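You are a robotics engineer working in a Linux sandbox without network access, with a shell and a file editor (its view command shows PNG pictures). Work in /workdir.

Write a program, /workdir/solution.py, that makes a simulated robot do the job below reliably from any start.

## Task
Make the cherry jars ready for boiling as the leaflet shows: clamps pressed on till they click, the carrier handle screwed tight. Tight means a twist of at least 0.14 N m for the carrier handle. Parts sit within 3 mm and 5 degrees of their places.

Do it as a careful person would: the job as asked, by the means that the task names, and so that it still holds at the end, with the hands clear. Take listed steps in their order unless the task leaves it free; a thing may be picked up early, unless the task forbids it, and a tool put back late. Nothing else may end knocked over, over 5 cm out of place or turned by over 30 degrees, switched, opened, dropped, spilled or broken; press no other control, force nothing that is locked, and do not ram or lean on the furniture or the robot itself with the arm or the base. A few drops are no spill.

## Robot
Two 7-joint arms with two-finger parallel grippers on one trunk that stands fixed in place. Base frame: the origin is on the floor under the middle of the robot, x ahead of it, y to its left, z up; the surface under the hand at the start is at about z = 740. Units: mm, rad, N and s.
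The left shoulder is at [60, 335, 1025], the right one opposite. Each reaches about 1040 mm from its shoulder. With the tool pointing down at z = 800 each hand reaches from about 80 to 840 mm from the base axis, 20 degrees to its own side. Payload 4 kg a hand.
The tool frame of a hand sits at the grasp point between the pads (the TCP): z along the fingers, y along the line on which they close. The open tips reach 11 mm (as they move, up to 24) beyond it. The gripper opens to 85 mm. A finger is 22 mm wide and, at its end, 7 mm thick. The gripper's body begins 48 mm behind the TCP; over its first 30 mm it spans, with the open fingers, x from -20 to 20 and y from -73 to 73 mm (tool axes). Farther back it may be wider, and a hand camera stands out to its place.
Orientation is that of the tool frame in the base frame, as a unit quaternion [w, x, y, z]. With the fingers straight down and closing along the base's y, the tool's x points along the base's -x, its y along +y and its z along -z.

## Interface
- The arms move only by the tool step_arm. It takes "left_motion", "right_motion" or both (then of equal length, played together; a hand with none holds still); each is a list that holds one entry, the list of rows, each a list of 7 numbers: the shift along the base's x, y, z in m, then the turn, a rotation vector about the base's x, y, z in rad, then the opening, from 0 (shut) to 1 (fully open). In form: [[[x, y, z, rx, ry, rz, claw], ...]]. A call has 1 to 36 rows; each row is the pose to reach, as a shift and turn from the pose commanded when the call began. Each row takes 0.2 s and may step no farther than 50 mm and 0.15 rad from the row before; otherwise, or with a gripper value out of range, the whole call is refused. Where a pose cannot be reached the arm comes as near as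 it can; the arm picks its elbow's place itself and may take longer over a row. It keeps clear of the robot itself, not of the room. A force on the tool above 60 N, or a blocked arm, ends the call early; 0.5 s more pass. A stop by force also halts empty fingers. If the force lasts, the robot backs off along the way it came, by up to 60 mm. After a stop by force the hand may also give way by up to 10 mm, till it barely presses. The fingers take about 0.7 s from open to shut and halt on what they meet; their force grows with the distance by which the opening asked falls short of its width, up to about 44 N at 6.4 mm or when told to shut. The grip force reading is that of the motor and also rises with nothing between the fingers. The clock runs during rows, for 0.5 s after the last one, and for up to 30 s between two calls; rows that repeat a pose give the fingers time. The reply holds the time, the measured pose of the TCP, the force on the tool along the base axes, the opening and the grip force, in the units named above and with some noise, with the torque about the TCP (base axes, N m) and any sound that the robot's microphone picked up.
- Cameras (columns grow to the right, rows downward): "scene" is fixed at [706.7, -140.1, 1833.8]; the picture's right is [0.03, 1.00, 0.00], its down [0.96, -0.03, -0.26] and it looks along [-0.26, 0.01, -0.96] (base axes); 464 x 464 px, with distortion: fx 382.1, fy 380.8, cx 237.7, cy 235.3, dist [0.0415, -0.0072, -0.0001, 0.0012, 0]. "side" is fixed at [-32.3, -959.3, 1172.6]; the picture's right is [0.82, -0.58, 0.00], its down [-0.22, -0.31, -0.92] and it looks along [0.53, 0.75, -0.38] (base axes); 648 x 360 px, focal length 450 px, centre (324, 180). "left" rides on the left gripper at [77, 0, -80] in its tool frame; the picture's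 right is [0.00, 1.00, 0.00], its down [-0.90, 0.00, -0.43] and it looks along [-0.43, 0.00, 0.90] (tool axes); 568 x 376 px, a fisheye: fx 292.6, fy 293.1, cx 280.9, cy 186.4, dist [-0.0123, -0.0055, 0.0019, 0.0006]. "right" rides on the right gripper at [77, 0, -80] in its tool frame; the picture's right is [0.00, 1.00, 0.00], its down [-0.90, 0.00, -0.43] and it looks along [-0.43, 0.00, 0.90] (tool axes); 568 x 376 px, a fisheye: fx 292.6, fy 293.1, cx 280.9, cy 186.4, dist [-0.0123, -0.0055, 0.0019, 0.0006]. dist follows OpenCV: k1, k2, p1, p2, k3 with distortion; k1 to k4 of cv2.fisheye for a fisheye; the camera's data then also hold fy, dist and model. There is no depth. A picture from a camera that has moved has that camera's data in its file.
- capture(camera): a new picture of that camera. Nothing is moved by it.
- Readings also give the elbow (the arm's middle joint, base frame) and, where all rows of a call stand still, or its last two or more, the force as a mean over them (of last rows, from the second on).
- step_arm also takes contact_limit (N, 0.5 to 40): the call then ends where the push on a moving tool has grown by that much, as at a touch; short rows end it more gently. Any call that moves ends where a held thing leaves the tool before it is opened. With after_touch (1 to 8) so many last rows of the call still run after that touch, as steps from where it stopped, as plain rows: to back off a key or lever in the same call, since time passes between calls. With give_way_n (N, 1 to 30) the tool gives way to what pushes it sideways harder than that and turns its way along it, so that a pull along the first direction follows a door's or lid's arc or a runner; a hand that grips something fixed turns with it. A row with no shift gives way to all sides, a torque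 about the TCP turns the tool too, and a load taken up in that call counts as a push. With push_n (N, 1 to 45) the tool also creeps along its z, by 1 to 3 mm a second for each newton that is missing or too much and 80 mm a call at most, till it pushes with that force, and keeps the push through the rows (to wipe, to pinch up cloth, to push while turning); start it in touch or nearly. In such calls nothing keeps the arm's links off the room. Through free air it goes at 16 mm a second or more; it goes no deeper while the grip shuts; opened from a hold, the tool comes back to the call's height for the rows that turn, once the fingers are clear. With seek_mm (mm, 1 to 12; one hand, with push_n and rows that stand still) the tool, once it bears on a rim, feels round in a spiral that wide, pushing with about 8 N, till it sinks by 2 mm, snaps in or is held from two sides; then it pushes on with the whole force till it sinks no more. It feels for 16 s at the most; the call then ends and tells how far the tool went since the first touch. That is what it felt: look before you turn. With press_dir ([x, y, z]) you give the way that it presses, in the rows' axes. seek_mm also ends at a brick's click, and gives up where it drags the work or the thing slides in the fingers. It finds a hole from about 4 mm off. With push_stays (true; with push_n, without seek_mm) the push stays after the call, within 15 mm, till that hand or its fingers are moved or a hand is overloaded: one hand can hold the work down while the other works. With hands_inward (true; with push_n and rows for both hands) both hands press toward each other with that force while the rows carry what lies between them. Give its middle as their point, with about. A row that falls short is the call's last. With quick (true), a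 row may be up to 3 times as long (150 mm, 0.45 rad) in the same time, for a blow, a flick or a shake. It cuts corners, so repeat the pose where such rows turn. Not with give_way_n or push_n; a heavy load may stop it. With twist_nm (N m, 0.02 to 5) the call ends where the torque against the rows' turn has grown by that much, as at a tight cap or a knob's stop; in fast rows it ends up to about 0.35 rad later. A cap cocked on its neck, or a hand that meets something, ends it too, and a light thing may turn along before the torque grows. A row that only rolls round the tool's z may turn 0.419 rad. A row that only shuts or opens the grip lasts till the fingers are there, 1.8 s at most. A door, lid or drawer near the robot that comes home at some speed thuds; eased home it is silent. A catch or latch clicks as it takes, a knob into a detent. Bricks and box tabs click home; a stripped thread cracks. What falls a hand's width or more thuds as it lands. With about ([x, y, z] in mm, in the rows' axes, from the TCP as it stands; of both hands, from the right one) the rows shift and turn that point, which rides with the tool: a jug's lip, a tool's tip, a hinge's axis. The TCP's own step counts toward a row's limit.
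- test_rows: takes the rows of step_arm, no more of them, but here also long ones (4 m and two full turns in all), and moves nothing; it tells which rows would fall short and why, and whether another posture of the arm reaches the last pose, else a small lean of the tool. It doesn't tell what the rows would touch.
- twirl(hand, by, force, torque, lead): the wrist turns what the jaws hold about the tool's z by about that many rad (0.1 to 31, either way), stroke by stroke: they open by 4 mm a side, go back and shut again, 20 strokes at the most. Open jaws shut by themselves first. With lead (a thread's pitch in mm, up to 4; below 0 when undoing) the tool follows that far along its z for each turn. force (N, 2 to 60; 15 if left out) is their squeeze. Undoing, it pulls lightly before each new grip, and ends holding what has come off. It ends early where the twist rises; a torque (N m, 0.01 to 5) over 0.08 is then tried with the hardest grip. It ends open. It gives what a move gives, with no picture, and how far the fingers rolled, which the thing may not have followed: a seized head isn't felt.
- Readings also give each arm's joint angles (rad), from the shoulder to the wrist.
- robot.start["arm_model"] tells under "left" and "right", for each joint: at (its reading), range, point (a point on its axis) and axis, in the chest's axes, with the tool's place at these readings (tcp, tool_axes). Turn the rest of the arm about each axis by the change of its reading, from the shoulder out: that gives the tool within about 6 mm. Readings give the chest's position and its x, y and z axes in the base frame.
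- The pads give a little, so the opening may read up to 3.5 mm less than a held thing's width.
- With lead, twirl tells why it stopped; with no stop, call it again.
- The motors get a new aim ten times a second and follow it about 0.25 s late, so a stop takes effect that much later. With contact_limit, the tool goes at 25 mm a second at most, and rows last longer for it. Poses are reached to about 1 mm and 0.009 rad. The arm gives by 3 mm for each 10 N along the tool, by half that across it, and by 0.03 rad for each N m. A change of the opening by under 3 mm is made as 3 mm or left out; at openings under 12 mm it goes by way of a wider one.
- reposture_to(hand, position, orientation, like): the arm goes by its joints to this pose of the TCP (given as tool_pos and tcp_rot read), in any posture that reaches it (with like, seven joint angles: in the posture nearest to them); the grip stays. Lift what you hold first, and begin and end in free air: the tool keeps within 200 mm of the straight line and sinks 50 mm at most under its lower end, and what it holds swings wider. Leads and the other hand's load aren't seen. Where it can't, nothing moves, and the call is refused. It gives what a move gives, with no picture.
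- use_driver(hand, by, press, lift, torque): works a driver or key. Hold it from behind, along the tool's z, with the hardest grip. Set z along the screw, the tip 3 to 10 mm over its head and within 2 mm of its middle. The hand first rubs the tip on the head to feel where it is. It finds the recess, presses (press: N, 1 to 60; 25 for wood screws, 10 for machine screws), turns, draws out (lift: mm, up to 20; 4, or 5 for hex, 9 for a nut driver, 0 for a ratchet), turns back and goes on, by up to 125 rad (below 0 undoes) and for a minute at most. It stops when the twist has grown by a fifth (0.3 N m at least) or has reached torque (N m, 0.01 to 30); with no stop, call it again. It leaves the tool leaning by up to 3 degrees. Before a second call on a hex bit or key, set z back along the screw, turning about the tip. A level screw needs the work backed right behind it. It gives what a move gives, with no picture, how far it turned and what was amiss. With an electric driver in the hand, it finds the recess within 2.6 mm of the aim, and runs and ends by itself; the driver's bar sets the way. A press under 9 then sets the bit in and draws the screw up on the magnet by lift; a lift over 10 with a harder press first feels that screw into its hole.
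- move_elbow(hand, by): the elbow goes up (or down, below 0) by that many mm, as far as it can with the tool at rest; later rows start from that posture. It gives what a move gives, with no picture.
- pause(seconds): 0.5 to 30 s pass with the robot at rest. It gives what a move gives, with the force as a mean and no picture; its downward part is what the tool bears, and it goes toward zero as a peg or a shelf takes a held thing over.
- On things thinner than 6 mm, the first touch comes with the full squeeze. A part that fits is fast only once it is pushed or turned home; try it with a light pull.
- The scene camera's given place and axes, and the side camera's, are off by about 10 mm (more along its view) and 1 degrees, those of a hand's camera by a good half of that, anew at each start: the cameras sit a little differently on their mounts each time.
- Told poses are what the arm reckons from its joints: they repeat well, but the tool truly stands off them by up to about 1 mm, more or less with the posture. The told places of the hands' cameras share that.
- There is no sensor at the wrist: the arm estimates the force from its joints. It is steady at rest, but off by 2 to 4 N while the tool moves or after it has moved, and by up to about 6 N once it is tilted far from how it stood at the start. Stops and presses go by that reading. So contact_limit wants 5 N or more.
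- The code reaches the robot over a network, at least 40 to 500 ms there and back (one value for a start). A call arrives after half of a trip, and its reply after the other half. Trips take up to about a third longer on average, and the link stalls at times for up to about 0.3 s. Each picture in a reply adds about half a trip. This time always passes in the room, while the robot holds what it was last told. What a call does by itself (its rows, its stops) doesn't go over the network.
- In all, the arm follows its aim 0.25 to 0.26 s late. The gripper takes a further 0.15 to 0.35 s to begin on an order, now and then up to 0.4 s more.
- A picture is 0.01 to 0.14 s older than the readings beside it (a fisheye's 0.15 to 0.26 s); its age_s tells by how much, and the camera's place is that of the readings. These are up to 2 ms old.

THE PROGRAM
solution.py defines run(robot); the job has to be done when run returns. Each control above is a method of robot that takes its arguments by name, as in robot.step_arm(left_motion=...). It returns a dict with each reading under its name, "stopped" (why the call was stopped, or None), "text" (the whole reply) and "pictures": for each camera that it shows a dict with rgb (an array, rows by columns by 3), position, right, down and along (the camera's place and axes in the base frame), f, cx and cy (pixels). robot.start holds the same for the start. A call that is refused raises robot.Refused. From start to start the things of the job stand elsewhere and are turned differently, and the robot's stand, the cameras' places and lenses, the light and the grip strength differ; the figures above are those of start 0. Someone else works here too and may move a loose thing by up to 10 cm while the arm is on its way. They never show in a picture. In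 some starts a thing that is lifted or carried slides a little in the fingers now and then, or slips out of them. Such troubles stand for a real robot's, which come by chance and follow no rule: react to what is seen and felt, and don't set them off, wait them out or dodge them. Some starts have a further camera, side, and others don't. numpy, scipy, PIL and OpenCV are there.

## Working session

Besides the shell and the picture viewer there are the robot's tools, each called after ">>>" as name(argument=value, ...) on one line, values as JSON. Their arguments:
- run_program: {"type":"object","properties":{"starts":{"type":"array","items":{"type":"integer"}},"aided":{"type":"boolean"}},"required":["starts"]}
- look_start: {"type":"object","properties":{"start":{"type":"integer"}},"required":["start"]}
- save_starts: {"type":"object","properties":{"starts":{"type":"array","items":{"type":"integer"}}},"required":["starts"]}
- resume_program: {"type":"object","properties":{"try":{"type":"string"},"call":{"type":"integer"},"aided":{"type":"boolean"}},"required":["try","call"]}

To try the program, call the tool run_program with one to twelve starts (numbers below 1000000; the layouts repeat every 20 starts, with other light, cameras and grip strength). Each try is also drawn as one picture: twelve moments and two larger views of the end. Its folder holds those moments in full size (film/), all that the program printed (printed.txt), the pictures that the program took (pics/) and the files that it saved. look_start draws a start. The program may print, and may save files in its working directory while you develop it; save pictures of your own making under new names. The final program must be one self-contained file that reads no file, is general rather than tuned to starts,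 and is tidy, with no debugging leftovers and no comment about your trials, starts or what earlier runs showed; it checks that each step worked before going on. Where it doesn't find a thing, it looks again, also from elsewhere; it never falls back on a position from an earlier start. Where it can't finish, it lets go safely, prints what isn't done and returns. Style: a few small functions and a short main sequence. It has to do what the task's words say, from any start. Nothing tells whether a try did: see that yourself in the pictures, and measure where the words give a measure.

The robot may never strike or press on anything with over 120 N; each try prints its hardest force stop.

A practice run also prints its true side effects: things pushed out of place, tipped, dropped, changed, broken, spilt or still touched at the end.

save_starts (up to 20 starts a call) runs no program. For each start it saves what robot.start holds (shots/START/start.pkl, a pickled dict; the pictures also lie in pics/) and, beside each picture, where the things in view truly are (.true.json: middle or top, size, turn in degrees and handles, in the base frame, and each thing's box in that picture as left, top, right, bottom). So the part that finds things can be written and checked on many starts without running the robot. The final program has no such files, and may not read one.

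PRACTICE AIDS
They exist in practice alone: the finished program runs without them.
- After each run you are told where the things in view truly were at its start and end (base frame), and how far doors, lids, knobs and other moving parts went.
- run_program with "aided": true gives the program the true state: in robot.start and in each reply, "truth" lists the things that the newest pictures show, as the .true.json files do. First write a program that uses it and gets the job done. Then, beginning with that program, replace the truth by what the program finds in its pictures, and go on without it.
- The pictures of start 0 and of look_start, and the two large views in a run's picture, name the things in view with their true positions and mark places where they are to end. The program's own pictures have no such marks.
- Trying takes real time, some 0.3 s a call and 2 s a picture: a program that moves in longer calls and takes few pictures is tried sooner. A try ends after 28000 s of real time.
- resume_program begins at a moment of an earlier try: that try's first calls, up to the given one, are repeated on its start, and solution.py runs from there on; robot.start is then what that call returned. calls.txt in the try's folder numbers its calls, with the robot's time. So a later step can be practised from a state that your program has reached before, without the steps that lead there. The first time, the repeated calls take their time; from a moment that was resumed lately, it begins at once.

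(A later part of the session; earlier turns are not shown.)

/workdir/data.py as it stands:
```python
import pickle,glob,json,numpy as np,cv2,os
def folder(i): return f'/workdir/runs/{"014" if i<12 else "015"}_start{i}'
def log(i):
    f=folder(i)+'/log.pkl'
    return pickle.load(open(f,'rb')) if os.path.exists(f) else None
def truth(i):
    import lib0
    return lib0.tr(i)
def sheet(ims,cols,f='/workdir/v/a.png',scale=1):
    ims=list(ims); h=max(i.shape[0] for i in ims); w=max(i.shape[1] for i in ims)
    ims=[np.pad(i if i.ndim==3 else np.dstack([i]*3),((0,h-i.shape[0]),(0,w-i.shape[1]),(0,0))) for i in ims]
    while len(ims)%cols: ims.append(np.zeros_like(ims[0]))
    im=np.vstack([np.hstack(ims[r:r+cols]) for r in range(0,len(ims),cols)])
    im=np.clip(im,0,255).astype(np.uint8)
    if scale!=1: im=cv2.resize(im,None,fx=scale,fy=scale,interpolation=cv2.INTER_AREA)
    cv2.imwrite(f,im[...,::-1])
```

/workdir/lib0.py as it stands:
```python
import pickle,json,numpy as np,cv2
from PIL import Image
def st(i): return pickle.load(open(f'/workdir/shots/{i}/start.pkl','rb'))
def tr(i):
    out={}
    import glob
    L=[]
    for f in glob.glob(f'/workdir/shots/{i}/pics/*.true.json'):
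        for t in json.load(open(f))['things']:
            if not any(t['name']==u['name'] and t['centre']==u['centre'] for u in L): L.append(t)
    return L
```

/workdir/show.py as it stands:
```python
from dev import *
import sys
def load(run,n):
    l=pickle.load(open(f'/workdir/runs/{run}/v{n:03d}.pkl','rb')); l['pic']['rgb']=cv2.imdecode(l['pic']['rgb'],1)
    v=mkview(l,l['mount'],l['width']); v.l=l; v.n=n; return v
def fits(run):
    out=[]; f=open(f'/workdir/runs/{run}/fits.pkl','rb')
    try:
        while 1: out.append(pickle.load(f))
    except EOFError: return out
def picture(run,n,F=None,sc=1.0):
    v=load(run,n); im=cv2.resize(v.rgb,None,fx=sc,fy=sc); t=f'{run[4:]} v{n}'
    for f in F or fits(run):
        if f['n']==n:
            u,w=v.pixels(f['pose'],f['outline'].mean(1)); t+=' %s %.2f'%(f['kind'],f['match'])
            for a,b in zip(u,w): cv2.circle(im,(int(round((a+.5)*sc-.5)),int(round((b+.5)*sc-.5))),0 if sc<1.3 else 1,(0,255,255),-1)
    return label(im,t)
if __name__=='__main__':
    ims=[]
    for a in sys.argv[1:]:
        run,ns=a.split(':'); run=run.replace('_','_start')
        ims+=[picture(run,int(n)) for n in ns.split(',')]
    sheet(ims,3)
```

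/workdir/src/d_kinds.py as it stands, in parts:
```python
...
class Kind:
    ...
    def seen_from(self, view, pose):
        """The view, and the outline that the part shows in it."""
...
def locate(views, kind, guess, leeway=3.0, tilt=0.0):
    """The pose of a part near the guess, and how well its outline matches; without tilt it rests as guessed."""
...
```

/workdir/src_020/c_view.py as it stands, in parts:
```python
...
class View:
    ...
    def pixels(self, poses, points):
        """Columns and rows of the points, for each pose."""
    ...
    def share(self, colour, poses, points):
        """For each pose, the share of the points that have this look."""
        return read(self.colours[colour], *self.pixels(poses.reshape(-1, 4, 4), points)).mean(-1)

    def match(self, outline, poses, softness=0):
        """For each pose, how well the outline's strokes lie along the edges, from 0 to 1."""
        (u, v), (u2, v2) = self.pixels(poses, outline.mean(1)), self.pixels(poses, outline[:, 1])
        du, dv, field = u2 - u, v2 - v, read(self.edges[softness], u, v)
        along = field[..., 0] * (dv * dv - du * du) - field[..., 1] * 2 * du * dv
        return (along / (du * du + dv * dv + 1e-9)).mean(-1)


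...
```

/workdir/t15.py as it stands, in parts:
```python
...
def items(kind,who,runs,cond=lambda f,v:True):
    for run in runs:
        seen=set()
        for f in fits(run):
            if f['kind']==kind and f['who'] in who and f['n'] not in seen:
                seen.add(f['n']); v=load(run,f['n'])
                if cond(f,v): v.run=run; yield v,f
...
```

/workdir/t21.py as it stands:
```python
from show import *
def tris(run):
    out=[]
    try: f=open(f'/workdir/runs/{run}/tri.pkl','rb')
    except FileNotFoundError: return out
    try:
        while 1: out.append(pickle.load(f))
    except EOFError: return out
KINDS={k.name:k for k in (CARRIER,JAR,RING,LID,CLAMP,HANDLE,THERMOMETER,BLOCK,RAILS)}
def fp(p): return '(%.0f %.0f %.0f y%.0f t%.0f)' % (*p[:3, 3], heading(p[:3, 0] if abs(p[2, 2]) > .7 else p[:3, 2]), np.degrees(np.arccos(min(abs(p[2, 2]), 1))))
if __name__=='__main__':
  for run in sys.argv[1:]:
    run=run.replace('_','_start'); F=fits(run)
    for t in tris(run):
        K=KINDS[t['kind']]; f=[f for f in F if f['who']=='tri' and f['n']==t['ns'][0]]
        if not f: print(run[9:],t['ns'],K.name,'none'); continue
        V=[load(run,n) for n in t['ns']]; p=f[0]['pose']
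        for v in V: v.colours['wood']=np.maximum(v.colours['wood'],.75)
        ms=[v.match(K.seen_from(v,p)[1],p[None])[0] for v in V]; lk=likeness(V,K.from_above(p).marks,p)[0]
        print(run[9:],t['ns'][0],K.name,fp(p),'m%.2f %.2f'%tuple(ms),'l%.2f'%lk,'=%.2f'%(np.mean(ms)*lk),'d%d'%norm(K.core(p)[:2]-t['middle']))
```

```bash
cd /workdir && cat debug.py lg.sh x_drop.py build.sh; cat t10.py; cat runs/021_start37/dbg.txt | wc -l
```

```text
# ---- DEBUG ----
import pickle as _pk, time as _tm, traceback as _tb, sys as _sys
cv2.setNumThreads(1)
_D = dict(n=0, t=0, truth=None, last=shift(), log=open('dbg.txt', 'w'), q=open('joints.txt', 'w'))
def _say(*a):
    print('%4.0f' % _D['t'], *a, file=_D['log'], flush=True)
def _f(p): return '(%.1f %.1f %.1f y%.0f t%.0f)' % (*p[:3, 3], heading(p[:3, 0] if abs(p[2, 2]) > .7 else p[:3, 2]), np.degrees(np.arccos(min(abs(p[2, 2]), 1))))
_vi = View.__init__
def _vinit(self, arm, fingers=False):
    _vi(self, arm, fingers); _D['n'] += 1; self.n = _D['n']
    pic = dict(self.lens); pic['rgb'] = cv2.imencode('.png', pic['rgb'])[1]
    _pk.dump(dict(side=arm.side, pic=pic, pose=arm.pose, width=arm.width, mount=arm.mount, t=_D['t'], load=arm.load and arm.load.part.kind.name), open('v%03d.pkl' % self.n, 'wb'))
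View.__init__ = _vinit
_vf = fit
def fit(sights, guess, spread, pivot, *a, **k):
    p, m = _vf(sights, guess, spread, pivot, *a, **k)
    fr = _sys._getframe(1); who = fr.f_code.co_name; L = fr.f_locals
    if who == 'locate': who = fr.f_back.f_code.co_name
    if who == 'sighting':
        who = 'look'
        if fr.f_back.f_back.f_locals.get('alike') is not None and gap(p, _D['last']) < 3: return p, m
        _D['last'] = p
    if who not in ('search', '<listcomp>', 'sight_holes', 'triangulate'):
        kind = L.get('kind') or getattr(L.get('part'), 'kind', None); name = kind.name if kind else '-'
        d = inv(pivot) @ p @ inv(guess) @ pivot
        _say('  v%d' % sights[0][0].n, who, name, _f(p), 'm%.2f' % m, 'd', d[:3, 3].round(1), Rotation.from_matrix(d[:3, :3]).as_rotvec(degrees=True).round(1))
        for v, o in sights: _pk.dump(dict(n=v.n, who=who, kind=name, guess=guess, pose=p, match=m, outline=o), open('fits.pkl', 'ab'))
    return p, m
_tri = triangulate
def triangulate(views, kind, middle, known, area):
    _pk.dump(dict(ns=[v.n for v in views], kind=kind.name, middle=middle, known=[(p.kind.name, p.pose, p.fitted) for p in known]), open('tri.pkl', 'ab'))
    p = _tri(views, kind, middle, known, area); S = [kind.seen_from(v, p) for v in views]
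    m = np.mean([v.match(o, p[None]) for v, o in S])
    _say('  v%d,%d' % tuple(v.n for v in views), 'tri', kind.name, _f(p), 'm%.2f' % m)
    for v, o in S: _pk.dump(dict(n=v.n, who='tri', kind=kind.name, guess=p, pose=p, match=m, outline=o), open('fits.pkl', 'ab'))
    return p
_an = Arm.note
def _note(self, reply):
    _an(self, reply); _D['t'] = reply['time']; self.reply = dict(reply, stopped=reply.get('stopped'))
    print('%4.0f' % _D['t'], self.side, _f(self.pose), np.degrees(reply[self.side + '_joint angles']).round(), 'w%.1f' % self.width, np.round(reply[self.side + '_force']), file=_D['q'], flush=True)
    heard = [l for l in reply['text'].split('\n') if 'heard' in l]
    if reply.get('stopped') or heard: _say('   !', self.side, _f(self.pose), 'w%.1f' % self.width, np.round(reply[self.side + '_force']), str(reply['stopped']).replace('the force on the tool changed by as much as was asked', 'touch').replace('stopped in ', '').split(';')[0][:60], *heard)
Arm.note = _note
_uw = Arm.unwind
def _unwind(self, goal): _say('   unwind', self.side, self.joints.round()); _uw(self, goal)
Arm.unwind = _unwind
_am = Arm.move
def _move(self, *goals, **k):
    try: return _am(self, *goals, **k)
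    finally:
        g = list(self.path(goals[-1:], 1000))[-1] if goals else self.pose
        q = self.joints.round()
        ang = np.degrees(Rotation.from_matrix((inv(g) @ self.pose)[:3, :3]).magnitude())
        if not self.reply['stopped'] and (norm(g[:3, 3] - self.pose[:3, 3]) > 2.5 or ang > 2) and 'contact_limit' not in k or abs(q[4]) > 120 or q[5] < -10 or q[1] < 2:
            _say('   short', self.side, _f(g), _f(self.pose), 'ang%.0f' % ang, q, np.round(self.posture(g)))
Arm.move = _move
_ps = Setback.__init__
def _sinit(self, *a): _ps(self, *a); _say('SETBACK', *a)
Setback.__init__ = _sinit
def _wrap(name):
    fn = getattr(Bench, name)
    def w(self, *a, **k):
        _say(name, *[x.side if isinstance(x, Arm) else x.kind.name + _f(x.pose) if isinstance(x, Part) else x.name if isinstance(x, Kind) else 'seat' + _f(x.pose) if isinstance(x, Seat) else '' for x in a])
        r = fn(self, *a, **k)
        if name in ('take', 'set_down'): _say('  ->', r, _f(a[0].pose), 'w%.1f' % a[0].width)
        if name == 'survey':
            for p in r: _say('  ', p.kind.name, _f(p.pose))
        return r
    setattr(Bench, name, w)
for _n in ('survey', 'calibrate', 'take', 'set_down', 'install', 'press_home', 'screw_tight', 'draw_out', 'let_go', 'find_again'):
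    if hasattr(Bench, _n): _wrap(_n)
_run = run
def run(robot):
    try: _run(robot)
    except Exception as e:
        _say(_tb.format_exc()); print('FAILED', repr(e)[:150])
    _say('cpu', _tm.process_time())
#!/bin/bash
# lg.sh run_start from to
grep -v "^ *File\|^    [a-z^~ ]*[a-z^~].*[^0-9]$X" /dev/null; grep -E '^ *[0-9]+ |^<run|Error' /workdir/runs/${1/_/_start}/dbg.txt | awk -v a=${2:-0} -v b=${3:-99999} '($1+0>=a && $1+0<=b) || $1+0==0' | cut -c1-140

_rng = np.random.default_rng(int(_tm.time() * 1000) % 100000)
_plan = {k: int(_rng.integers(n)) for k, n in ((JAR, 3), (RING, 3), (LID, 3), (CLAMP, 6), (HANDLE, 1), (THERMOMETER, 1))}
_X = dict(rows=None)
_grip = Bench.grip
def _g(self, arm, part, *a):
    _grip(self, arm, part, *a); _plan[part.kind] -= 1
    _X['rows'] = int(_rng.integers(2, 13)) if _plan[part.kind] == -1 else None
Bench.grip = _g
_play = Arm.play
def _p(self, poses, **o):
    if self.load and _X['rows'] is not None and not o:
        k = _X['rows']
        if k >= len(poses): _X['rows'] -= len(poses)
        else:
            _X['rows'] = None; poses = (list(poses) + 3 * [poses[-1]])[:k + 3]
            rows = [[*motion(self.aim, pose) * ROW_UNITS, 0 if i < k else min(self.width + 14, 85) / 85] for i, pose in enumerate(poses)]
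            self.call(self.robot.step_arm, **{self.side + "_motion": [np.array(rows).tolist()]})
            _say('DROP', self.load.part.kind.name, _f(poses[k] @ inv(self.load.grasp))); self.stopped = 'left the tool'
            raise Setback('forced drop')
    return _play(self, poses, **o)
Arm.play = _p
_survey = Bench.survey
def _s(self, wanted, known, rests):
    if rests > 1: raise Setback('no survey in this test')
    return _survey(self, wanted, known, rests)
Bench.survey = _s
def _persist(self, part, step, *details):
    for attempt in range(4):
        try:
            if attempt:
                self.let_go(); self.find_again(part, 90 + 70 * attempt)
            return step(*details)
        except Setback as setback: pass
    _say('GAVE UP', part.kind.name); print('gave up', part.kind.name); part.fitted = True; part.lost = True
    with suppress(Setback): self.let_go()
Bench.persist = _persist
def do_job(bench):
    bench.take_stock()
    carrier, jars = bench.the(CARRIER), []
    bench.persist(carrier, bench.calibrate)
    carrier.pose = handiest_turn(bench.right, carrier)
    for kind, seat in assembly(carrier, jars):
        if hasattr(seat.base, 'lost') or kind is THERMOMETER and hasattr(bench.the(HANDLE), 'lost'): continue
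        part = min((p for p in bench.parts if p.kind is kind and not p.fitted), key=lambda p: gap(p.pose, seat.pose))
        bench.persist(part, bench.install, part, seat)
        if kind is JAR: jars.append(part)
        if hasattr(part, 'lost') and kind in (RING, LID): seat.base.lost = True
#!/bin/bash
cd /workdir; cat src/[a-f]_*.py > solution.py; [ "$1" = final ] || cat debug.py >> solution.py; python -m py_compile solution.py && wc -l solution.py
from data import *
import lib0,types,time,sys
exec(''.join(open(f).read() for f in sorted(glob.glob('/workdir/src/[a-e]_*.py'))))
def world(i):
    tr=truth(i); L=log(i) or []; P=[]
    T=lambda n:[t for t in tr if t['name']==n]
    at=lambda t,z=740:shift(*t['centre'][:2],z)
    P+=[Part(CARRIER,at(t)@turn('z',t['yaw'])) for t in T('jar carrier')]
    P+=[Part(JAR,at(t)) for t in T('cherry jar')]+[Part(LID,at(t)) for t in T('glass lid')]
    for t in T('rubber ring'):
        p=at(t,762)@turn('z',t['yaw']-90)@shift(-4.5); P+=[Part(RING,p@shift(14)),Part(RAILS,p)]
    P+=[Part(CLAMP,at(t)@turn('z',t['yaw'])@shift(y=-5.5)@CLAMP.rests[0]) for t in T('spring clamp')]
    th=T('thermometer')[0]; P+=[Part(THERMOMETER,at(th,745)),Part(BLOCK,at(th)@turn('z',th['yaw']+180)@shift(40))]
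    t=T('carrier handle')[0]; ax=0
    for l in L:
        if l['tag']=='carrier handle':
            import dev; v=dev.mkview(l,dev.holemount(i)); F=dev.search([v],dev.HANDLE,dev.HANDLE.rests[0],v.eye,150); ax=heading(-max(F,key=lambda f:f.score).pose[:3,2])
    if not any(l['tag']=='carrier handle' for l in L): ax={8:-110,12:-150}.get(i,90)+0
    P+=[Part(HANDLE,at(t)@turn('z',ax)@shift(-52)@HANDLE.rests[0])]
    return P
if __name__=='__main__':
  for i in eval(sys.argv[1]):
    rb=types.SimpleNamespace(start=lib0.st(i)); arms=[Arm(rb,'right'),Arm(rb,'left')]; P=world(i); C=P[0]; out=''; t0=time.time()
    B=[p for p in P if p.kind is BLOCK][0]
    def places(c):
        cups=[c@turn('z',a)@shift(64,0,10)@turn('z',-a) for a in (90,210,330)]
        return [(JAR,p) for p in cups]+[(RING,p@shift(z=76)@turn('z',a)) for p,a in zip(cups,(90,-90,-90))]+[(LID,p@shift(z=78)) for p in cups]+[(CLAMP,p@shift(z=68)) for p in cups]+[(HANDLE,c@shift(z=19)),(THERMOMETER,c@shift(z=90))]
    fr=CARRIER.alike(C.pose); cs=[sum(finishing(arms[0],k,p,[])[0].min() for k,p in places(c)) for c in fr]; C.pose=fr[np.argmin(cs)]
    for k,g in places(C.pose):
        cand=[p for p in P if p.kind is k and not p.fitted]
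        if not cand: out+=' (no %s)'%k.name; continue
        p=min(cand,key=lambda p:gap(p.pose,C.pose)); O=[q for q in P if q is not p]; out+=' '+k.name[0].upper()
        for n in range(5):
            st=stopovers(k,O)
            try: arm,(gr,w),a,b=next_carry(arms,p,g,st,O)
            except Setback: out+='!!'; break
            lean=lambda q:round(np.degrees(np.arccos(-(q@gr)[2,2])))
            out+=arm.side[0]+(str(lean(a)) if lean(a)>5 else ''); p.pose=b
            if gap(b,g)<1: break
        p.pose=g; p.fitted=True
    print(i,np.round(cs,1),out,'%.1fs'%(time.time()-t0))
352
```

```bash
cd /workdir && ./lg.sh 021_37 | grep -n "SETBACK\|install\|take \|!" | sed -n 1,120p
```

```text
24:  75 install jar(641.7 -277.0 740.0 y12 t0) seat(440.1 -195.2 750.0 y19 t0)
25:  75 take right jar(641.7 -277.0 740.0 y87 t0)  
35:  98 install jar(661.1 -170.1 740.0 y12 t0) seat(419.8 -304.8 750.0 y20 t0)
36:  98 take right jar(661.1 -170.1 740.0 y87 t0)  
41: 110    ! right (572.7 -218.1 942.7 y-96 t0) w13.3 [-0. -0. -0.] row 7 (right hand): the held thing left the tool heard: thud
42: 110 SETBACK the right hand was stopped in row 7 (right hand): the held thing left the tool; the commanded pose is now the measured one
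46: 121 install jar(655.5 -218.3 767.0 y-162 t88) seat(419.8 -304.8 750.0 y20 t0)
47: 121 take left jar(655.5 -218.3 767.0 y-162 t88)  
54: 170 take right jar(598.8 -170.0 740.0 y-75 t0)  
61: 212    ! right (419.1 -305.5 825.3 y-100 t0) w58.4 [-3. -0. -2.] row 11 (right hand): touch
65: 214 install jar(503.9 245.1 740.0 y8 t0) seat(523.6 -267.3 750.0 y20 t0)
66: 214 take right jar(503.9 245.1 740.0 y83 t0)  
73: 241    ! right (524.8 -266.9 825.4 y64 t14) w59.5 [-1. -1. -1.] row 12 (right hand): touch
77: 244 install ring(388.7 -495.8 762.0 y-173 t0) seat(440.0 -196.2 826.0 y109 t0)
78: 244 take right ring(388.7 -495.8 762.0 y-173 t0)  
82: 255 take right ring(373.4 -496.3 762.0 y-173 t0)  
89: 273    ! right (426.6 -158.2 841.7 y-70 t9) w9.6 [-1. -0.  1.] row 7 (right hand): touch
93: 276 install ring(399.3 -585.3 762.0 y-173 t0) seat(419.7 -304.9 826.0 y-70 t0)
94: 276 take right ring(399.3 -585.3 762.0 y-173 t0)  
98: 287 take right ring(384.4 -586.0 762.0 y-173 t0)  
105: 305    ! right (433.9 -344.4 841.7 y110 t0) w10.0 [-2. -0.  1.] row 6 (right hand): touch
109: 308 install ring(409.8 -674.9 762.0 y-167 t0) seat(524.8 -267.1 826.0 y-70 t0)
110: 308 take right ring(409.8 -674.9 762.0 y-167 t0)  
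114: 322 take right ring(395.7 -675.1 762.0 y-172 t0)  
124: 343 install lid(289.8 -191.2 740.0 y0 t0) seat(439.9 -196.6 828.0 y19 t0)
125: 343 take right lid(289.8 -191.2 740.0 y-150 t0)  
135: 368 install lid(630.2 125.9 740.0 y0 t0) seat(419.8 -305.3 828.0 y20 t0)
136: 368 take right lid(630.2 125.9 740.0 y45 t0)  
143: 393    ! right (420.1 -300.4 851.0 y-86 t12) w58.0 [-1. -1.  1.] row 6 (right hand): touch
147: 396 install lid(328.8 232.7 740.0 y12 t0) seat(524.5 -267.1 828.0 y20 t0)
148: 396 take left lid(328.8 232.7 740.0 y162 t0)  
154: 430    ! left (435.0 -61.0 762.7 y75 t12) w57.6 [-1.  1.  3.] row 9 (left hand): touch
156: 432 take right lid(433.7 -65.0 740.0 y-75 t0)  
163: 469    ! right (525.0 -266.3 855.0 y-115 t0) w56.8 [0. 0. 1.] row 6 (right hand): touch
167: 471 install clamp(401.1 14.3 747.0 y150 t90) seat(439.8 -196.1 818.0 y19 t0)
168: 471 take right clamp(401.1 14.3 747.0 y150 t90)  
174: 503    ! right (442.7 -48.4 765.4 y60 t0) w22.0 [-1. -0.  1.] row 10 (right hand): touch
176: 505 take left clamp(424.4 -81.0 747.0 y60 t90)  
182: 546    ! left (509.0 -83.3 790.6 y-120 t45) w22.0 [-3.  3.  2.] row 8 (left hand): touch
184: 549 take right clamp(499.7 -100.0 740.0 y-30 t0)  
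191: 576    ! right (440.7 -197.4 867.2 y109 t1) w22.0 [-1. -0.  1.] row 13 (right hand): touch
194: 578    ! right (441.1 -197.5 865.4 y109 t1) w22.0 [-2.  1.  2.] row 9 (right hand): touch heard: snap
197: 582 install clamp(612.2 -17.7 747.0 y-146 t90) seat(419.8 -304.9 818.0 y20 t0)
198: 582 take left clamp(612.2 -17.7 747.0 y-146 t90)  
201: 599    ! left (561.5 -50.2 776.7 y-146 t45) w39.3 [-2. -0.  4.] row 7 (left hand): touch
202: 599 SETBACK the fingers met something on their way to the clamp
206: 614 install clamp(612.6 -15.8 747.0 y-146 t90) seat(419.8 -304.9 818.0 y20 t0)
207: 614 take left clamp(612.6 -15.8 747.0 y-146 t90)  
210: 635    ! left (563.5 -50.6 776.1 y-145 t44) w39.3 [-3.  0.  2.] row 7 (left hand): touch
211: 635 SETBACK the fingers met something on their way to the clamp
215: 654 install clamp(611.5 -16.2 747.0 y-145 t90) seat(419.8 -304.9 818.0 y20 t0)
216: 654 take left clamp(611.5 -16.2 747.0 y-145 t90)  
219: 675    ! left (563.7 -51.5 779.9 y-145 t45) w39.3 [-2. -2.  1.] row 7 (left hand): touch
220: 675 SETBACK the fingers met something on their way to the clamp
226: 729 install clamp(612.5 -17.2 747.0 y-146 t90) seat(419.8 -304.9 818.0 y20 t0)
227: 729 take left clamp(612.5 -17.2 747.0 y-146 t90)  
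230: 750    ! left (564.1 -51.2 777.2 y-145 t44) w39.3 [-2. -1.  3.] row 7 (left hand): touch
231: 750 SETBACK the fingers met something on their way to the clamp
235: 760 install clamp(612.4 -18.0 747.0 y-145 t90) seat(419.8 -304.9 818.0 y20 t0)
236: 760 take left clamp(612.4 -18.0 747.0 y-145 t90)  
239: 776    ! left (563.5 -51.3 779.5 y-146 t45) w39.3 [-4. -1.  2.] row 7 (left hand): touch
240: 776 SETBACK the fingers met something on their way to the clamp
244: 796 install clamp(612.4 -17.9 747.0 y-146 t90) seat(419.8 -304.9 818.0 y20 t0)
245: 796 take left clamp(612.4 -17.9 747.0 y-146 t90)  
248: 820    ! left (564.0 -51.0 776.5 y-146 t45) w39.3 [-1.  1.  2.] row 7 (left hand): touch
249: 820 SETBACK the fingers met something on their way to the clamp
255: 886 install clamp(614.2 -18.0 747.0 y-148 t90) seat(419.8 -304.9 818.0 y20 t0)
256: 886 take left clamp(614.2 -18.0 747.0 y-148 t90)  
259: 910    ! left (562.7 -51.2 779.2 y-146 t45) w39.3 [-2.  1.  2.] row 6 (left hand): touch
260: 910 SETBACK the fingers met something on their way to the clamp
264: 930 install clamp(611.6 -16.1 747.0 y-145 t90) seat(419.8 -304.9 818.0 y20 t0)
265: 930 take left clamp(611.6 -16.1 747.0 y-145 t90)  
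271: 975    ! left (582.4 -39.9 790.2 y30 t45) w22.0 [-2. -0.  3.] row 9 (left hand): touch
273: 978 take right clamp(598.7 -30.0 740.0 y-60 t0)  
280:1014    ! right (420.0 -306.0 868.0 y109 t2) w22.0 [ 0. -2.  1.] row 13 (right hand): touch
283:1016    ! right (420.3 -305.0 865.7 y109 t2) w22.0 [-2. -1.  2.] row 9 (right hand): touch heard: snap
286:1020 install clamp(438.6 101.2 747.0 y123 t90) seat(524.3 -266.7 818.0 y20 t0)
287:1020 take left clamp(438.6 101.2 747.0 y123 t90)  
293:1048    ! left (537.2 -89.7 783.8 y-29 t0) w14.0 [-1.  1.  2.] row 4 (left hand): touch
294:1053    ! left (537.8 -88.2 770.1 y-30 t0) w14.0 [-3.  1.  2.] row 9 (left hand): touch
296:1055 take left clamp(523.4 -116.0 747.0 y60 t90)  
302:1092    ! left (533.6 -79.3 787.9 y90 t44) w22.0 [0. 2. 2.] row 10 (left hand): touch
304:1095 take right clamp(532.7 -100.0 740.0 y0 t0)  
311:1127    ! right (524.8 -266.4 867.3 y110 t1) w22.0 [-1. -0.  1.] row 14 (right hand): touch
314:1130    ! right (525.1 -266.7 865.5 y110 t0) w22.0 [-1. -2.  1.] row 10 (right hand): touch heard: snap
317:1134 install handle(786.4 -394.8 748.8 y121 t86) seat(461.1 -256.3 754.0 y19 t0)
318:1134 take right handle(786.4 -394.8 748.8 y121 t86)  
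324:1160    ! right (660.3 -337.1 865.8 y-60 t47) w32.8 [0. 2. 2.] row 9 (right hand): touch
326:1163 take right handle(664.7 -345.0 740.0 y-150 t0)  
333:1188    ! right (461.4 -256.4 899.6 y-101 t2) w32.8 [-0. -1.  1.] row 4 (right hand): touch
334:1192    ! right (461.3 -255.0 892.6 y-101 t2) w32.8 [-2. -1.  1.] row 7 (right hand): touch
337:1336    ! right (461.5 -254.5 891.9 y-34 t3) w50.4 [-1. -1.  0.] the twist at the wrist rose to the torque asked for
340:1339 install thermometer(544.7 -521.1 745.0 y78 t0) seat(461.3 -255.0 830.0 y19 t0)
341:1339 take right thermometer(544.7 -521.1 745.0 y78 t0)  
348:1362    ! right (461.9 -255.3 930.5 y-101 t0) w17.6 [-0. -1.  0.] row 24 (right hand): touch
```

```bash
cd /workdir && nproc && (OMP_NUM_THREADS=1 python t10.py 'range(10)' & OMP_NUM_THREADS=1 python t10.py 'range(10,20)'; wait)
```

```text
2
10 [inf  0.  1.]  Jr15 Jr15 Jr15 Rr Rr Rr Lr Lr Llr Cl45r Cl45r Cl45r Hr15r41r Tr 14.5s
11 [0.3 inf 1.5]  Jr Jr Jr15 Rr12 Rr Rr Lr Lr Ll12r Cll45r Cl20l45r Clr45r Hr41r Tr 24.9s
12 [inf 1.4 1.4]  Jr Jr15 Jlr Rr12 Rr Rr Lr12 Lr Lr12 Cl45r Cr45r Cl45r Hrl41r Tr 21.4s
13 [inf 0.  0.4]  Jr Jr Jr15 Rr24 Rr24 Rr12 Lr Lr Lr12 Cll45r Cll45r Cl45r Hrl41r Tr 20.4s
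14 [2.5 0.  1.3]  Jr Jr Jr Rr12 Rr Rr Ll12r Llr Llr Crl45r Cll45r Cl45r Hrr41r Tr 16.6s
15 [inf 0.  0.6]  Jr Jr Jr15 Rr12 Rr Rr Lr12 Lr Lr12 Cl45r Cll45r Cl45r Hr41r Tr 23.2s
16 [inf 0.  0.5]  Jr Jr Jr30 Rr Rr Rr Lr Lr Ll12r Crl45r Cl45r Cr45r Hrl41r Tr 15.4s
17 [2.9 0.  1.5]  Jr Jr Jr15 Rr12 Rr Rr Lr12 Lr12 Ll12r Crl45r Cl45r Cll45r Hr41r Tr 20.6s
18 [0.  1.  3.1]  Jr Jr15 Jr30 Rr Rr Rr Lr Lr Lr12 Cr45r Cl45r Cl45r Hr41r Tr 13.7s
19 [1.3 0.  1.8]  Jr Jr Jr15 Rr Rr Rr Lr12 Lr Lr12 Cll45r Cl45r Cr45r Hr41r Tr 15.9s
0 [0.  2.2 1.2]  Jr Jr Jr15 Rr12 Rr12 Rr Lr Lr Lr12 Cll45r Cl20l45r Cll45r Hr41r Tr 21.6s
1 [2.1 0.  1.2]  Jr Jlr Jr15 Rr12 Rr12 Rr12 Lr Lr Lr12 Cl45r Cl20l45r Cl20l45r Hrr41r Tr 18.7s
2 [1.3 0.  1.8]  Jr Jr Jr Rr12 Rr12 Rr12 Lr12 Lr12 Ll12r Cl45r Cr45r Cl20r45r Hrr41r Tr 18.8s
3 [inf 0.  0.5]  Jr Jr Jr Rr12 Rr Rr Lr Lr12 Ll12r Cll45r Cr45r Crl45r Hrr41r Tr 22.1s
4 [3.4 0.  1.1]  Jr Jr Jr Rr12 Rr12 Rr12 Lr Lr12 Ll12r Cl45r Cl45r Cl45r Hr41r Tr 16.5s
5 [3.4 0.  1.1]  Jr Jr Jr30 Rr12 Rr12 Rr12 Lr12 Lr12 Lr Clr45r Cl45r Clr45r Hrl41r Tr 19.6s
6 [inf  0.  1.]  Jr Jr Jr15 Rr Rr Rr Lr Lr Lr12 Cr45r Cl20l45r Cll45r Hrr41r Tr 19.6s
7 [inf 0.3 0.1]  Jr Jr Jr15 Rr Rr Rr Lr Lr Lr12 Cll45r Cll45r Cll45r Hrl41r Tr 24.9s
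8 [inf 6.8 5.9]  Jr15 Jr15 Jr Rr24 Rr Rr Lr12 Lr Llr Cr45r15 Crl45r Clr45r Hr41r Tr15 19.1s
9 [0.  inf 0.6]  Jr15 Jr30 Jlr Rr Rr Rr Lr Lr12 Ll12r Cll45r Cll45r Cll45r Hr15r41r Tr 18.1s
```

```bash
cd /workdir && ./lg.sh 021_32 | grep -n -A22 "install thermometer" | head -50; ./lg.sh 021_32 | sed -n 1,26p | grep -i "block\|therm"
```

```text
247: 783 install thermometer(599.9 -616.5 745.0 y82 t0) seat(678.2 -347.0 830.0 y-148 t0)
248- 783 take right thermometer(599.9 -616.5 745.0 y82 t0)  
249- 788   v101 look thermometer (600.7 -617.5 745.0 y82 t0) m0.68 d [ 0.8 -1.1  0. ] [ 0.  0. -0.]
250- 789   v102 look thermometer (603.6 -616.9 745.0 y82 t0) m0.15 d [2.9 0.6 0. ] [ 0.  0. -0.]
251- 789 SETBACK the thermometer is not where it was
252- 789 let_go
253- 792 find_again thermometer(600.7 -617.5 745.0 y82 t0) 
254- 799   v103,104 tri thermometer (600.2 -617.4 745.0 y4 t0) m0.56
255: 799 install thermometer(600.2 -617.4 745.0 y4 t0) seat(678.2 -347.0 830.0 y-148 t0)
256- 799 take right thermometer(600.2 -617.4 745.0 y-176 t0)  
257- 805   v105 look thermometer (600.4 -617.8 745.0 y-176 t0) m0.58 d [ 0.2 -0.3  0. ] [ 0.  0. -0.]
258- 806   v106 look thermometer (600.2 -617.9 745.0 y-176 t0) m0.54 d [-0.3 -0.1  0. ] [ 0.  0. -0.]
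259- 810   -> True (600.4 -618.2 844.9 y4 t0) w17.7
260- 810 set_down right seat(678.2 -347.0 830.0 y-148 t0)
261- 814   v107 carry thermometer (677.8 -346.4 915.6 y-148 t0) m0.39 d [-0.2  0.   1.1] [0.1 0.1 0. ]
262- 815   v108 look carrier (678.6 -347.4 740.0 y-148 t0) m0.76 d [ 0.4 -0.4  0. ] [0. 0. 0.]
263- 822    ! right (678.4 -347.0 931.7 y32 t0) w17.7 [-0.  2.  3.] row 25 (right hand): touch
264- 822   -> None (678.4 -347.0 931.7 y32 t0) w17.7
265- 824   v109 look carrier (678.2 -347.1 740.0 y-148 t0) m0.70 d [-0.4  0.4  0. ] [ 0.   0.  -0.1]
266- 824   v109 check thermometer (678.7 -347.1 830.0 y-148 t0) m0.66 d [-0.4  0.3  0. ] [0. 0. 0.]
267- 826 cpu 56.31908259
  58    block (605.7 -576.9 740.0 y82 t0)
```

```bash
cd /workdir && python show.py 021_32:101,102,105,106
```

```text
(no output)
```

View /workdir/v/a.png

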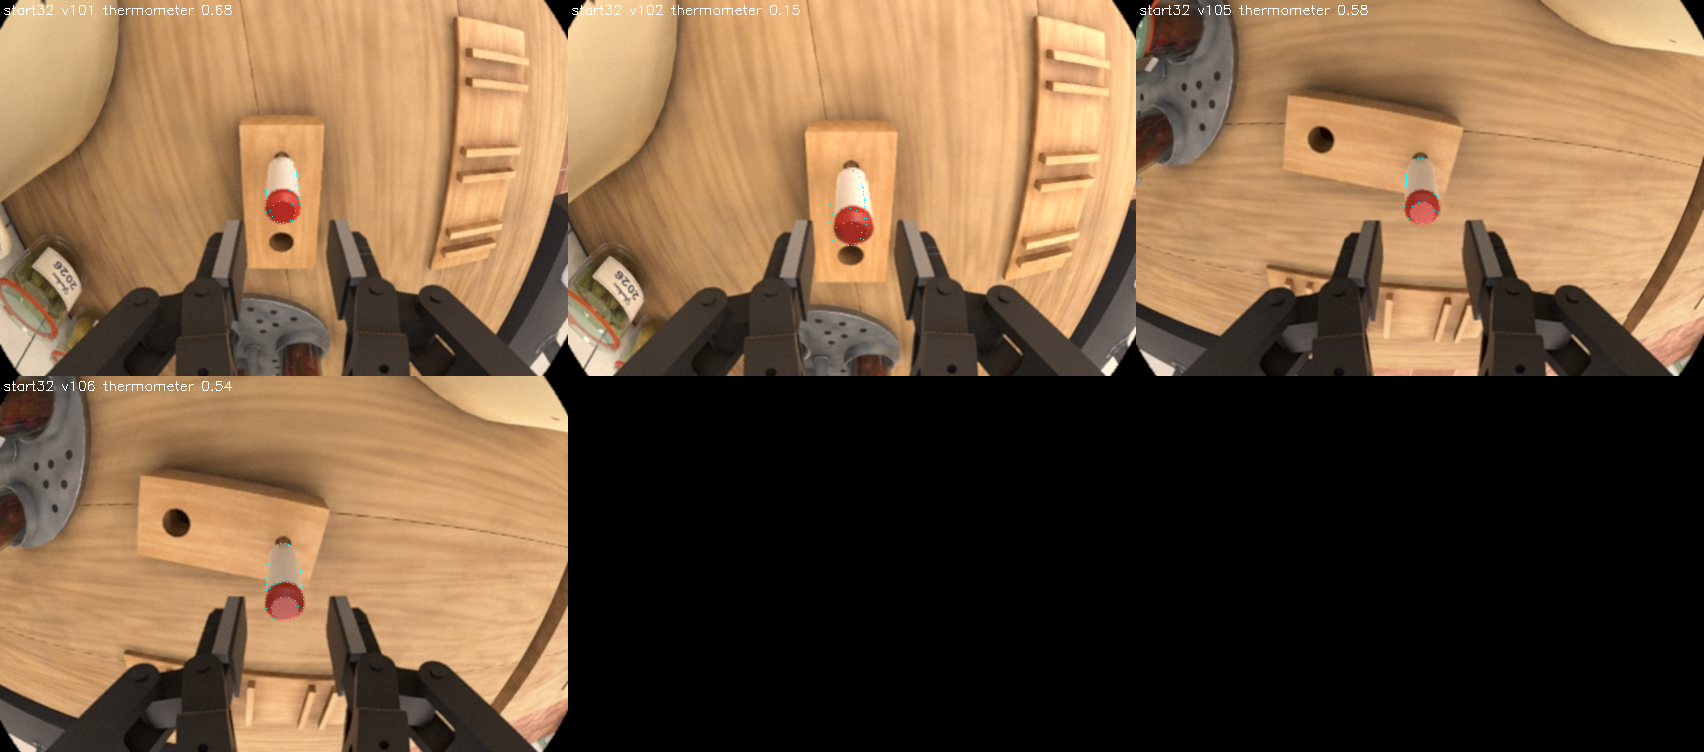

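```bash
cd /workdir && cat show.py | head -40; awk '$1>=783 && $1<=792' runs/021_start32/joints.txt | cut -c1-150; python - <<'E'
import pickle
for n in (101,102):
    d=pickle.load(open(f'/workdir/runs/021_start32/v{n}.pkl','rb')); print(n,d['pose'][:3,3],{k:v for k,v in d['pic'].items() if k!='rgb'})
E
```

```text
from dev import *
import sys
def load(run,n):
    l=pickle.load(open(f'/workdir/runs/{run}/v{n:03d}.pkl','rb')); l['pic']['rgb']=cv2.imdecode(l['pic']['rgb'],1)
    v=mkview(l,l['mount'],l['width']); v.l=l; v.n=n; return v
def fits(run):
    out=[]; f=open(f'/workdir/runs/{run}/fits.pkl','rb')
    try:
        while 1: out.append(pickle.load(f))
    except EOFError: return out
def picture(run,n,F=None,sc=1.0):
    v=load(run,n); im=cv2.resize(v.rgb,None,fx=sc,fy=sc); t=f'{run[4:]} v{n}'
    for f in F or fits(run):
        if f['n']==n:
            u,w=v.pixels(f['pose'],f['outline'].mean(1)); t+=' %s %.2f'%(f['kind'],f['match'])
            for a,b in zip(u,w): cv2.circle(im,(int(round((a+.5)*sc-.5)),int(round((b+.5)*sc-.5))),0 if sc<1.3 else 1,(0,255,255),-1)
    return label(im,t)
if __name__=='__main__':
    ims=[]
    for a in sys.argv[1:]:
        run,ns=a.split(':'); run=run.replace('_','_start')
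        ims+=[picture(run,int(n)) for n in ns.split(',')]
    sheet(ims,3)
 783 right (677.6 -346.3 935.8 y-37 t1) [  2.  47.   8.  56.  -6.  77. -32.] w67.3 [ 0.  2. -1.]
 787 right (600.5 -616.9 937.4 y-98 t0) [-19.  47.  22.  56. -16.  79. -61.] w35.3 [-1.  2.  0.]
 788 right (599.4 -616.8 894.7 y-98 t0) [-19.  49.  21.  61. -17.  73. -60.] w35.3 [0. 1. 1.]
 789 right (600.3 -617.3 877.4 y-98 t0) [-19.  50.  21.  62. -17.  71. -60.] w35.3 [1. 2. 2.]
 791 right (600.2 -617.3 877.2 y-98 t0) [-19.  50.  21.  62. -17.  71. -60.] w52.4 [1. 2. 2.]
 792 right (600.9 -618.2 927.1 y-99 t0) [-19.  48.  22.  58. -16.  78. -61.] w52.4 [2. 3. 0.]
101 [ 599.4 -616.8  894.7] {'position': array([ 590.2, -692.1,  974. ]), 'right': array([-0.99  ,  0.1412,  0.0043]), 'down': array([0.1294, 0.894 , 0.4289]), 'along': array([ 0.0566,  0.4252, -0.9034]), 'f': 292.6, 'cx': 280.9, 'cy': 186.4, 'fy': 293.1, 'dist': array([-0.0123, -0.0055,  0.0019,  0.0006]), 'model': 'fisheye', 'age_s': 0.252}
102 [ 600.3 -617.3  877.4] {'position': array([ 591.1, -692.6,  956.3]), 'right': array([-0.99  ,  0.1411,  0.0041]), 'down': array([0.1291, 0.894 , 0.429 ]), 'along': array([ 0.0569,  0.4252, -0.9033]), 'f': 292.6, 'cx': 280.9, 'cy': 186.4, 'fy': 293.1, 'dist': array([-0.0123, -0.0055,  0.0019,  0.0006]), 'model': 'fisheye', 'age_s': 0.244}
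```

```bash
cd /workdir && cat > t26.py <<'E'
from show import *
import dev
run='021_start32'
v=load(run,102); F=fits(run); g=[f for f in F if f['n']==101][0]['pose']
for f in F:
    if f['n']==102: print(f['who'],f['guess'][:3,3].round(1),f['pose'][:3,3].round(1),round(f['match'],2))
K=dev.THERMOMETER
for lw in (1.5,3): 
    p,m=dev.locate([v],K,g,lw); print(lw,p[:3,3].round(1),m)
o=K.seen_from(v,g)[1]; print(v.match(o,g[None]))
sc=3; im=cv2.resize(v.rgb,None,fx=sc,fy=sc); u,w=v.pixels(g,o.mean(1))
for a,b in zip(u,w): cv2.circle(im,(int((a+.5)*sc),int((b+.5)*sc)),1,(0,255,255),-1)
cv2.imwrite('v/a.png',im[350:900,600:1100,::-1])
E
OMP_NUM_THREADS=1 python t26.py
```

```text
look [ 600.7 -617.5  745. ] [ 603.6 -616.9  745. ] 0.15
1.5 [ 603.6 -616.9  745. ] 0.15383692
3 [ 603.7 -616.9  745. ] 0.15367842
[0.5782393]
```

View /workdir/v/a.png

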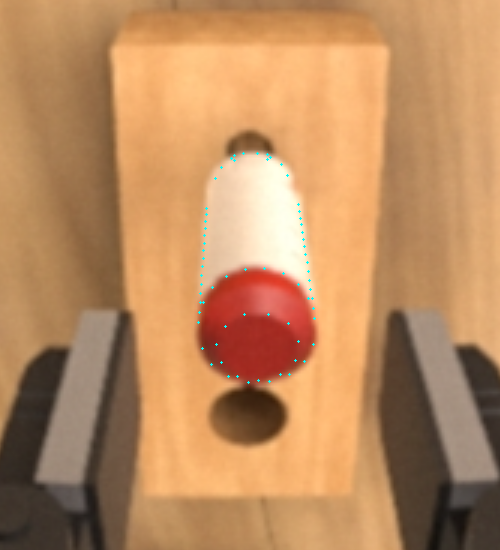

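```bash
cd /workdir && cat >> t26.py <<'E'
p,_=dev.locate([v],K,g,1.5)
for c in ('grey','other'): print(c,[v.share(c,q,K.top.marks[2][1]) for q in (g,p)])
E
OMP_NUM_THREADS=1 python t26.py | tail -2; cat t23.py; echo ----; cat t24.py; echo ---; cat t20.py; ls runs | tr '\n' ' '
```

```text
grey [array([0.19999996], dtype=float32), array([1.], dtype=float32)]
other [array([1.], dtype=float32), array([1.], dtype=float32)]
from t21 import *
import time
want=sys.argv[1].split(',')
for run in sys.argv[2:]:
    run=run.replace('_','_start'); F=fits(run)
    for t in tris(run):
        K=KINDS[t['kind']]; f=[f for f in F if f['who']=='tri' and f['n']==t['ns'][0]]
        if K.name not in want: continue
        V=[load(run,n) for n in t['ns']]; t0=time.time()
        try:
            p=triangulate(V,K,t['middle'],[Part(KINDS[k],q,fi) for k,q,fi in t['known']],np.array([(215,-800),(890,450)]))
            s=fp(p)+' %.2f'%(np.mean([v.match(K.seen_from(v,p)[1],p[None])[0] for v in V])*likeness(V,K.from_above(p).marks,p)[0])
        except Lost: s='lost'; p=None
        if not(f and p is not None and norm(p[:3,3]-f[0]['pose'][:3,3])<3): print(run[9:],t['ns'][0],K.name,fp(f[0]['pose']) if f else None,'->',s,'%.0fs'%(time.time()-t0))
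----
from t21 import *
ims=[]
for a in sys.argv[1:]:
    run,n=a.split(':'); run=run.replace('_','_start')
    t=[t for t in tris(run) if t['ns'][0]==int(n)][0]; K=KINDS[t['kind']]; V=[load(run,n) for n in t['ns']]
    try: p=triangulate(V,K,t['middle'],[Part(KINDS[k],q,fi) for k,q,fi in t['known']],np.array([(215,-800),(890,450)]))
    except Lost: print(a,'lost'); continue
    print(a,fp(p),[round(float(v.match(K.seen_from(v,p)[1],p[None])[0]),2) for v in V],[[round(float(v.share(c,p,q)[0]),2) for c,q in K.from_above(p).marks] for v in V])
    for v in V: ims.append(label(draw(v,K.seen_from(v,p)[1],p,70,2.5),a))
sheet(ims,4)
---
from t10 import *
import collections
def places(c):
    cups=[c@turn('z',a)@shift(64,0,10)@turn('z',-a) for a in (90,210,330)]
    return [(JAR,p) for p in cups]+[(RING,p@shift(z=76)@turn('z',a)) for p,a in zip(cups,(90,-90,-90))]+[(LID,p@shift(z=78)) for p in cups]+[(CLAMP,p@shift(z=68)) for p in cups]+[(HANDLE,c@shift(z=19)),(THERMOMETER,c@shift(z=90))]
def route(arms,p,g,O):
    out=''; k=p.kind; p=Part(k,p.pose)
    for n in range(5):
        try: arm,(gr,w),a,b=next_carry(arms,p,g,stopovers(k,O),O)
        except Setback: return out+'!!'
        lean=lambda q:round(np.degrees(np.arccos(-(q@gr)[2,2])))
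        out+=arm.side[0]+(str(lean(a)) if lean(a)>5 else '')+('' if upright(b) else '_'); p.pose=b
        if gap(b,g)<1: return out
    return out+'??'
if __name__=='__main__':
  rng=np.random.default_rng(1); R=collections.defaultdict(list); want=sys.argv[2].split(',')
  for i in eval(sys.argv[1]):
    rb=types.SimpleNamespace(start=lib0.st(i)); arms=[Arm(rb,'right'),Arm(rb,'left')]; P=world(i); C=P[0]
    fr=CARRIER.alike(C.pose); cs=[sum(finishing(arms[0],k,p,[])[0].min() for k,p in places(c)) for c in fr]; C.pose=fr[np.argmin(cs)]
    for k,g in places(C.pose):
        cand=[p for p in P if p.kind is k and not p.fitted]
        if not cand: continue
        p=min(cand,key=lambda p:gap(p.pose,g)); O=[q for q in P if q is not p]
        if k.name in want:
          for rep in range(3 if k in (HANDLE,THERMOMETER) else 1):
            rest={JAR:k.rests[-1],THERMOMETER:k.rests[-1],RING:shift()}.get(k,k.rests[0])
            while 1:
                xy=p.pose[:2,3]+rng.random()*(g[:2,3]-p.pose[:2,3])+rng.normal(0,70 if k is JAR else 40,2)
                q=shift(*xy,TABLE)@turn('z',rng.random()*360)@rest; a,b=k.ends(q)
                if xy[0]>230 and xy[0]<760 and clearance(np.linspace(a,b,6),O).min()>k.solids[-1][1]+1: break
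            r=route(arms,Part(k,q),g,O); R[k.name].append(r+('(%d:%d,%d,y%d,c%d)'%(i,*xy,heading(q[:3,0] if upright(q) else q[:3,2]),clearance(np.linspace(a,b,6),O).min()-k.solids[-1][1]) if '!' in r else ''))
        p.pose=g; p.fitted=True
  for k,v in R.items(): print(k,'%d/%d'%(sum('!' not in r for r in v),len(v)),' '.join(v))
002_start1 004_start0 005_start0 006_start0 007_start0 008_start0 009_start0 010_start0 011_start0 012_start0 013_start0 013_start20 014_start0 014_start1 014_start10 014_start11 014_start2 014_start3 014_start4 014_start5 014_start6 014_start7 014_start8 014_start9 015_start12 015_start13 015_start14 015_start15 015_start16 015_start17 015_start18 015_start19 015_start8 016_start20 016_start22 016_start28 016_start33 017_start20 017_start21 017_start22 017_start23 017_start28 017_start33 018_start24 018_start25 018_start26 018_start27 018_start28 018_start29 018_start30 018_start34 019_start0 019_start2 020_start1 020_start11 020_start12 020_start13 020_start16 020_start3 020_start5 020_start9 021_start31 021_start32 021_start35 021_start36 021_start37 021_start38 021_start39 021_start40 022_start0 
```

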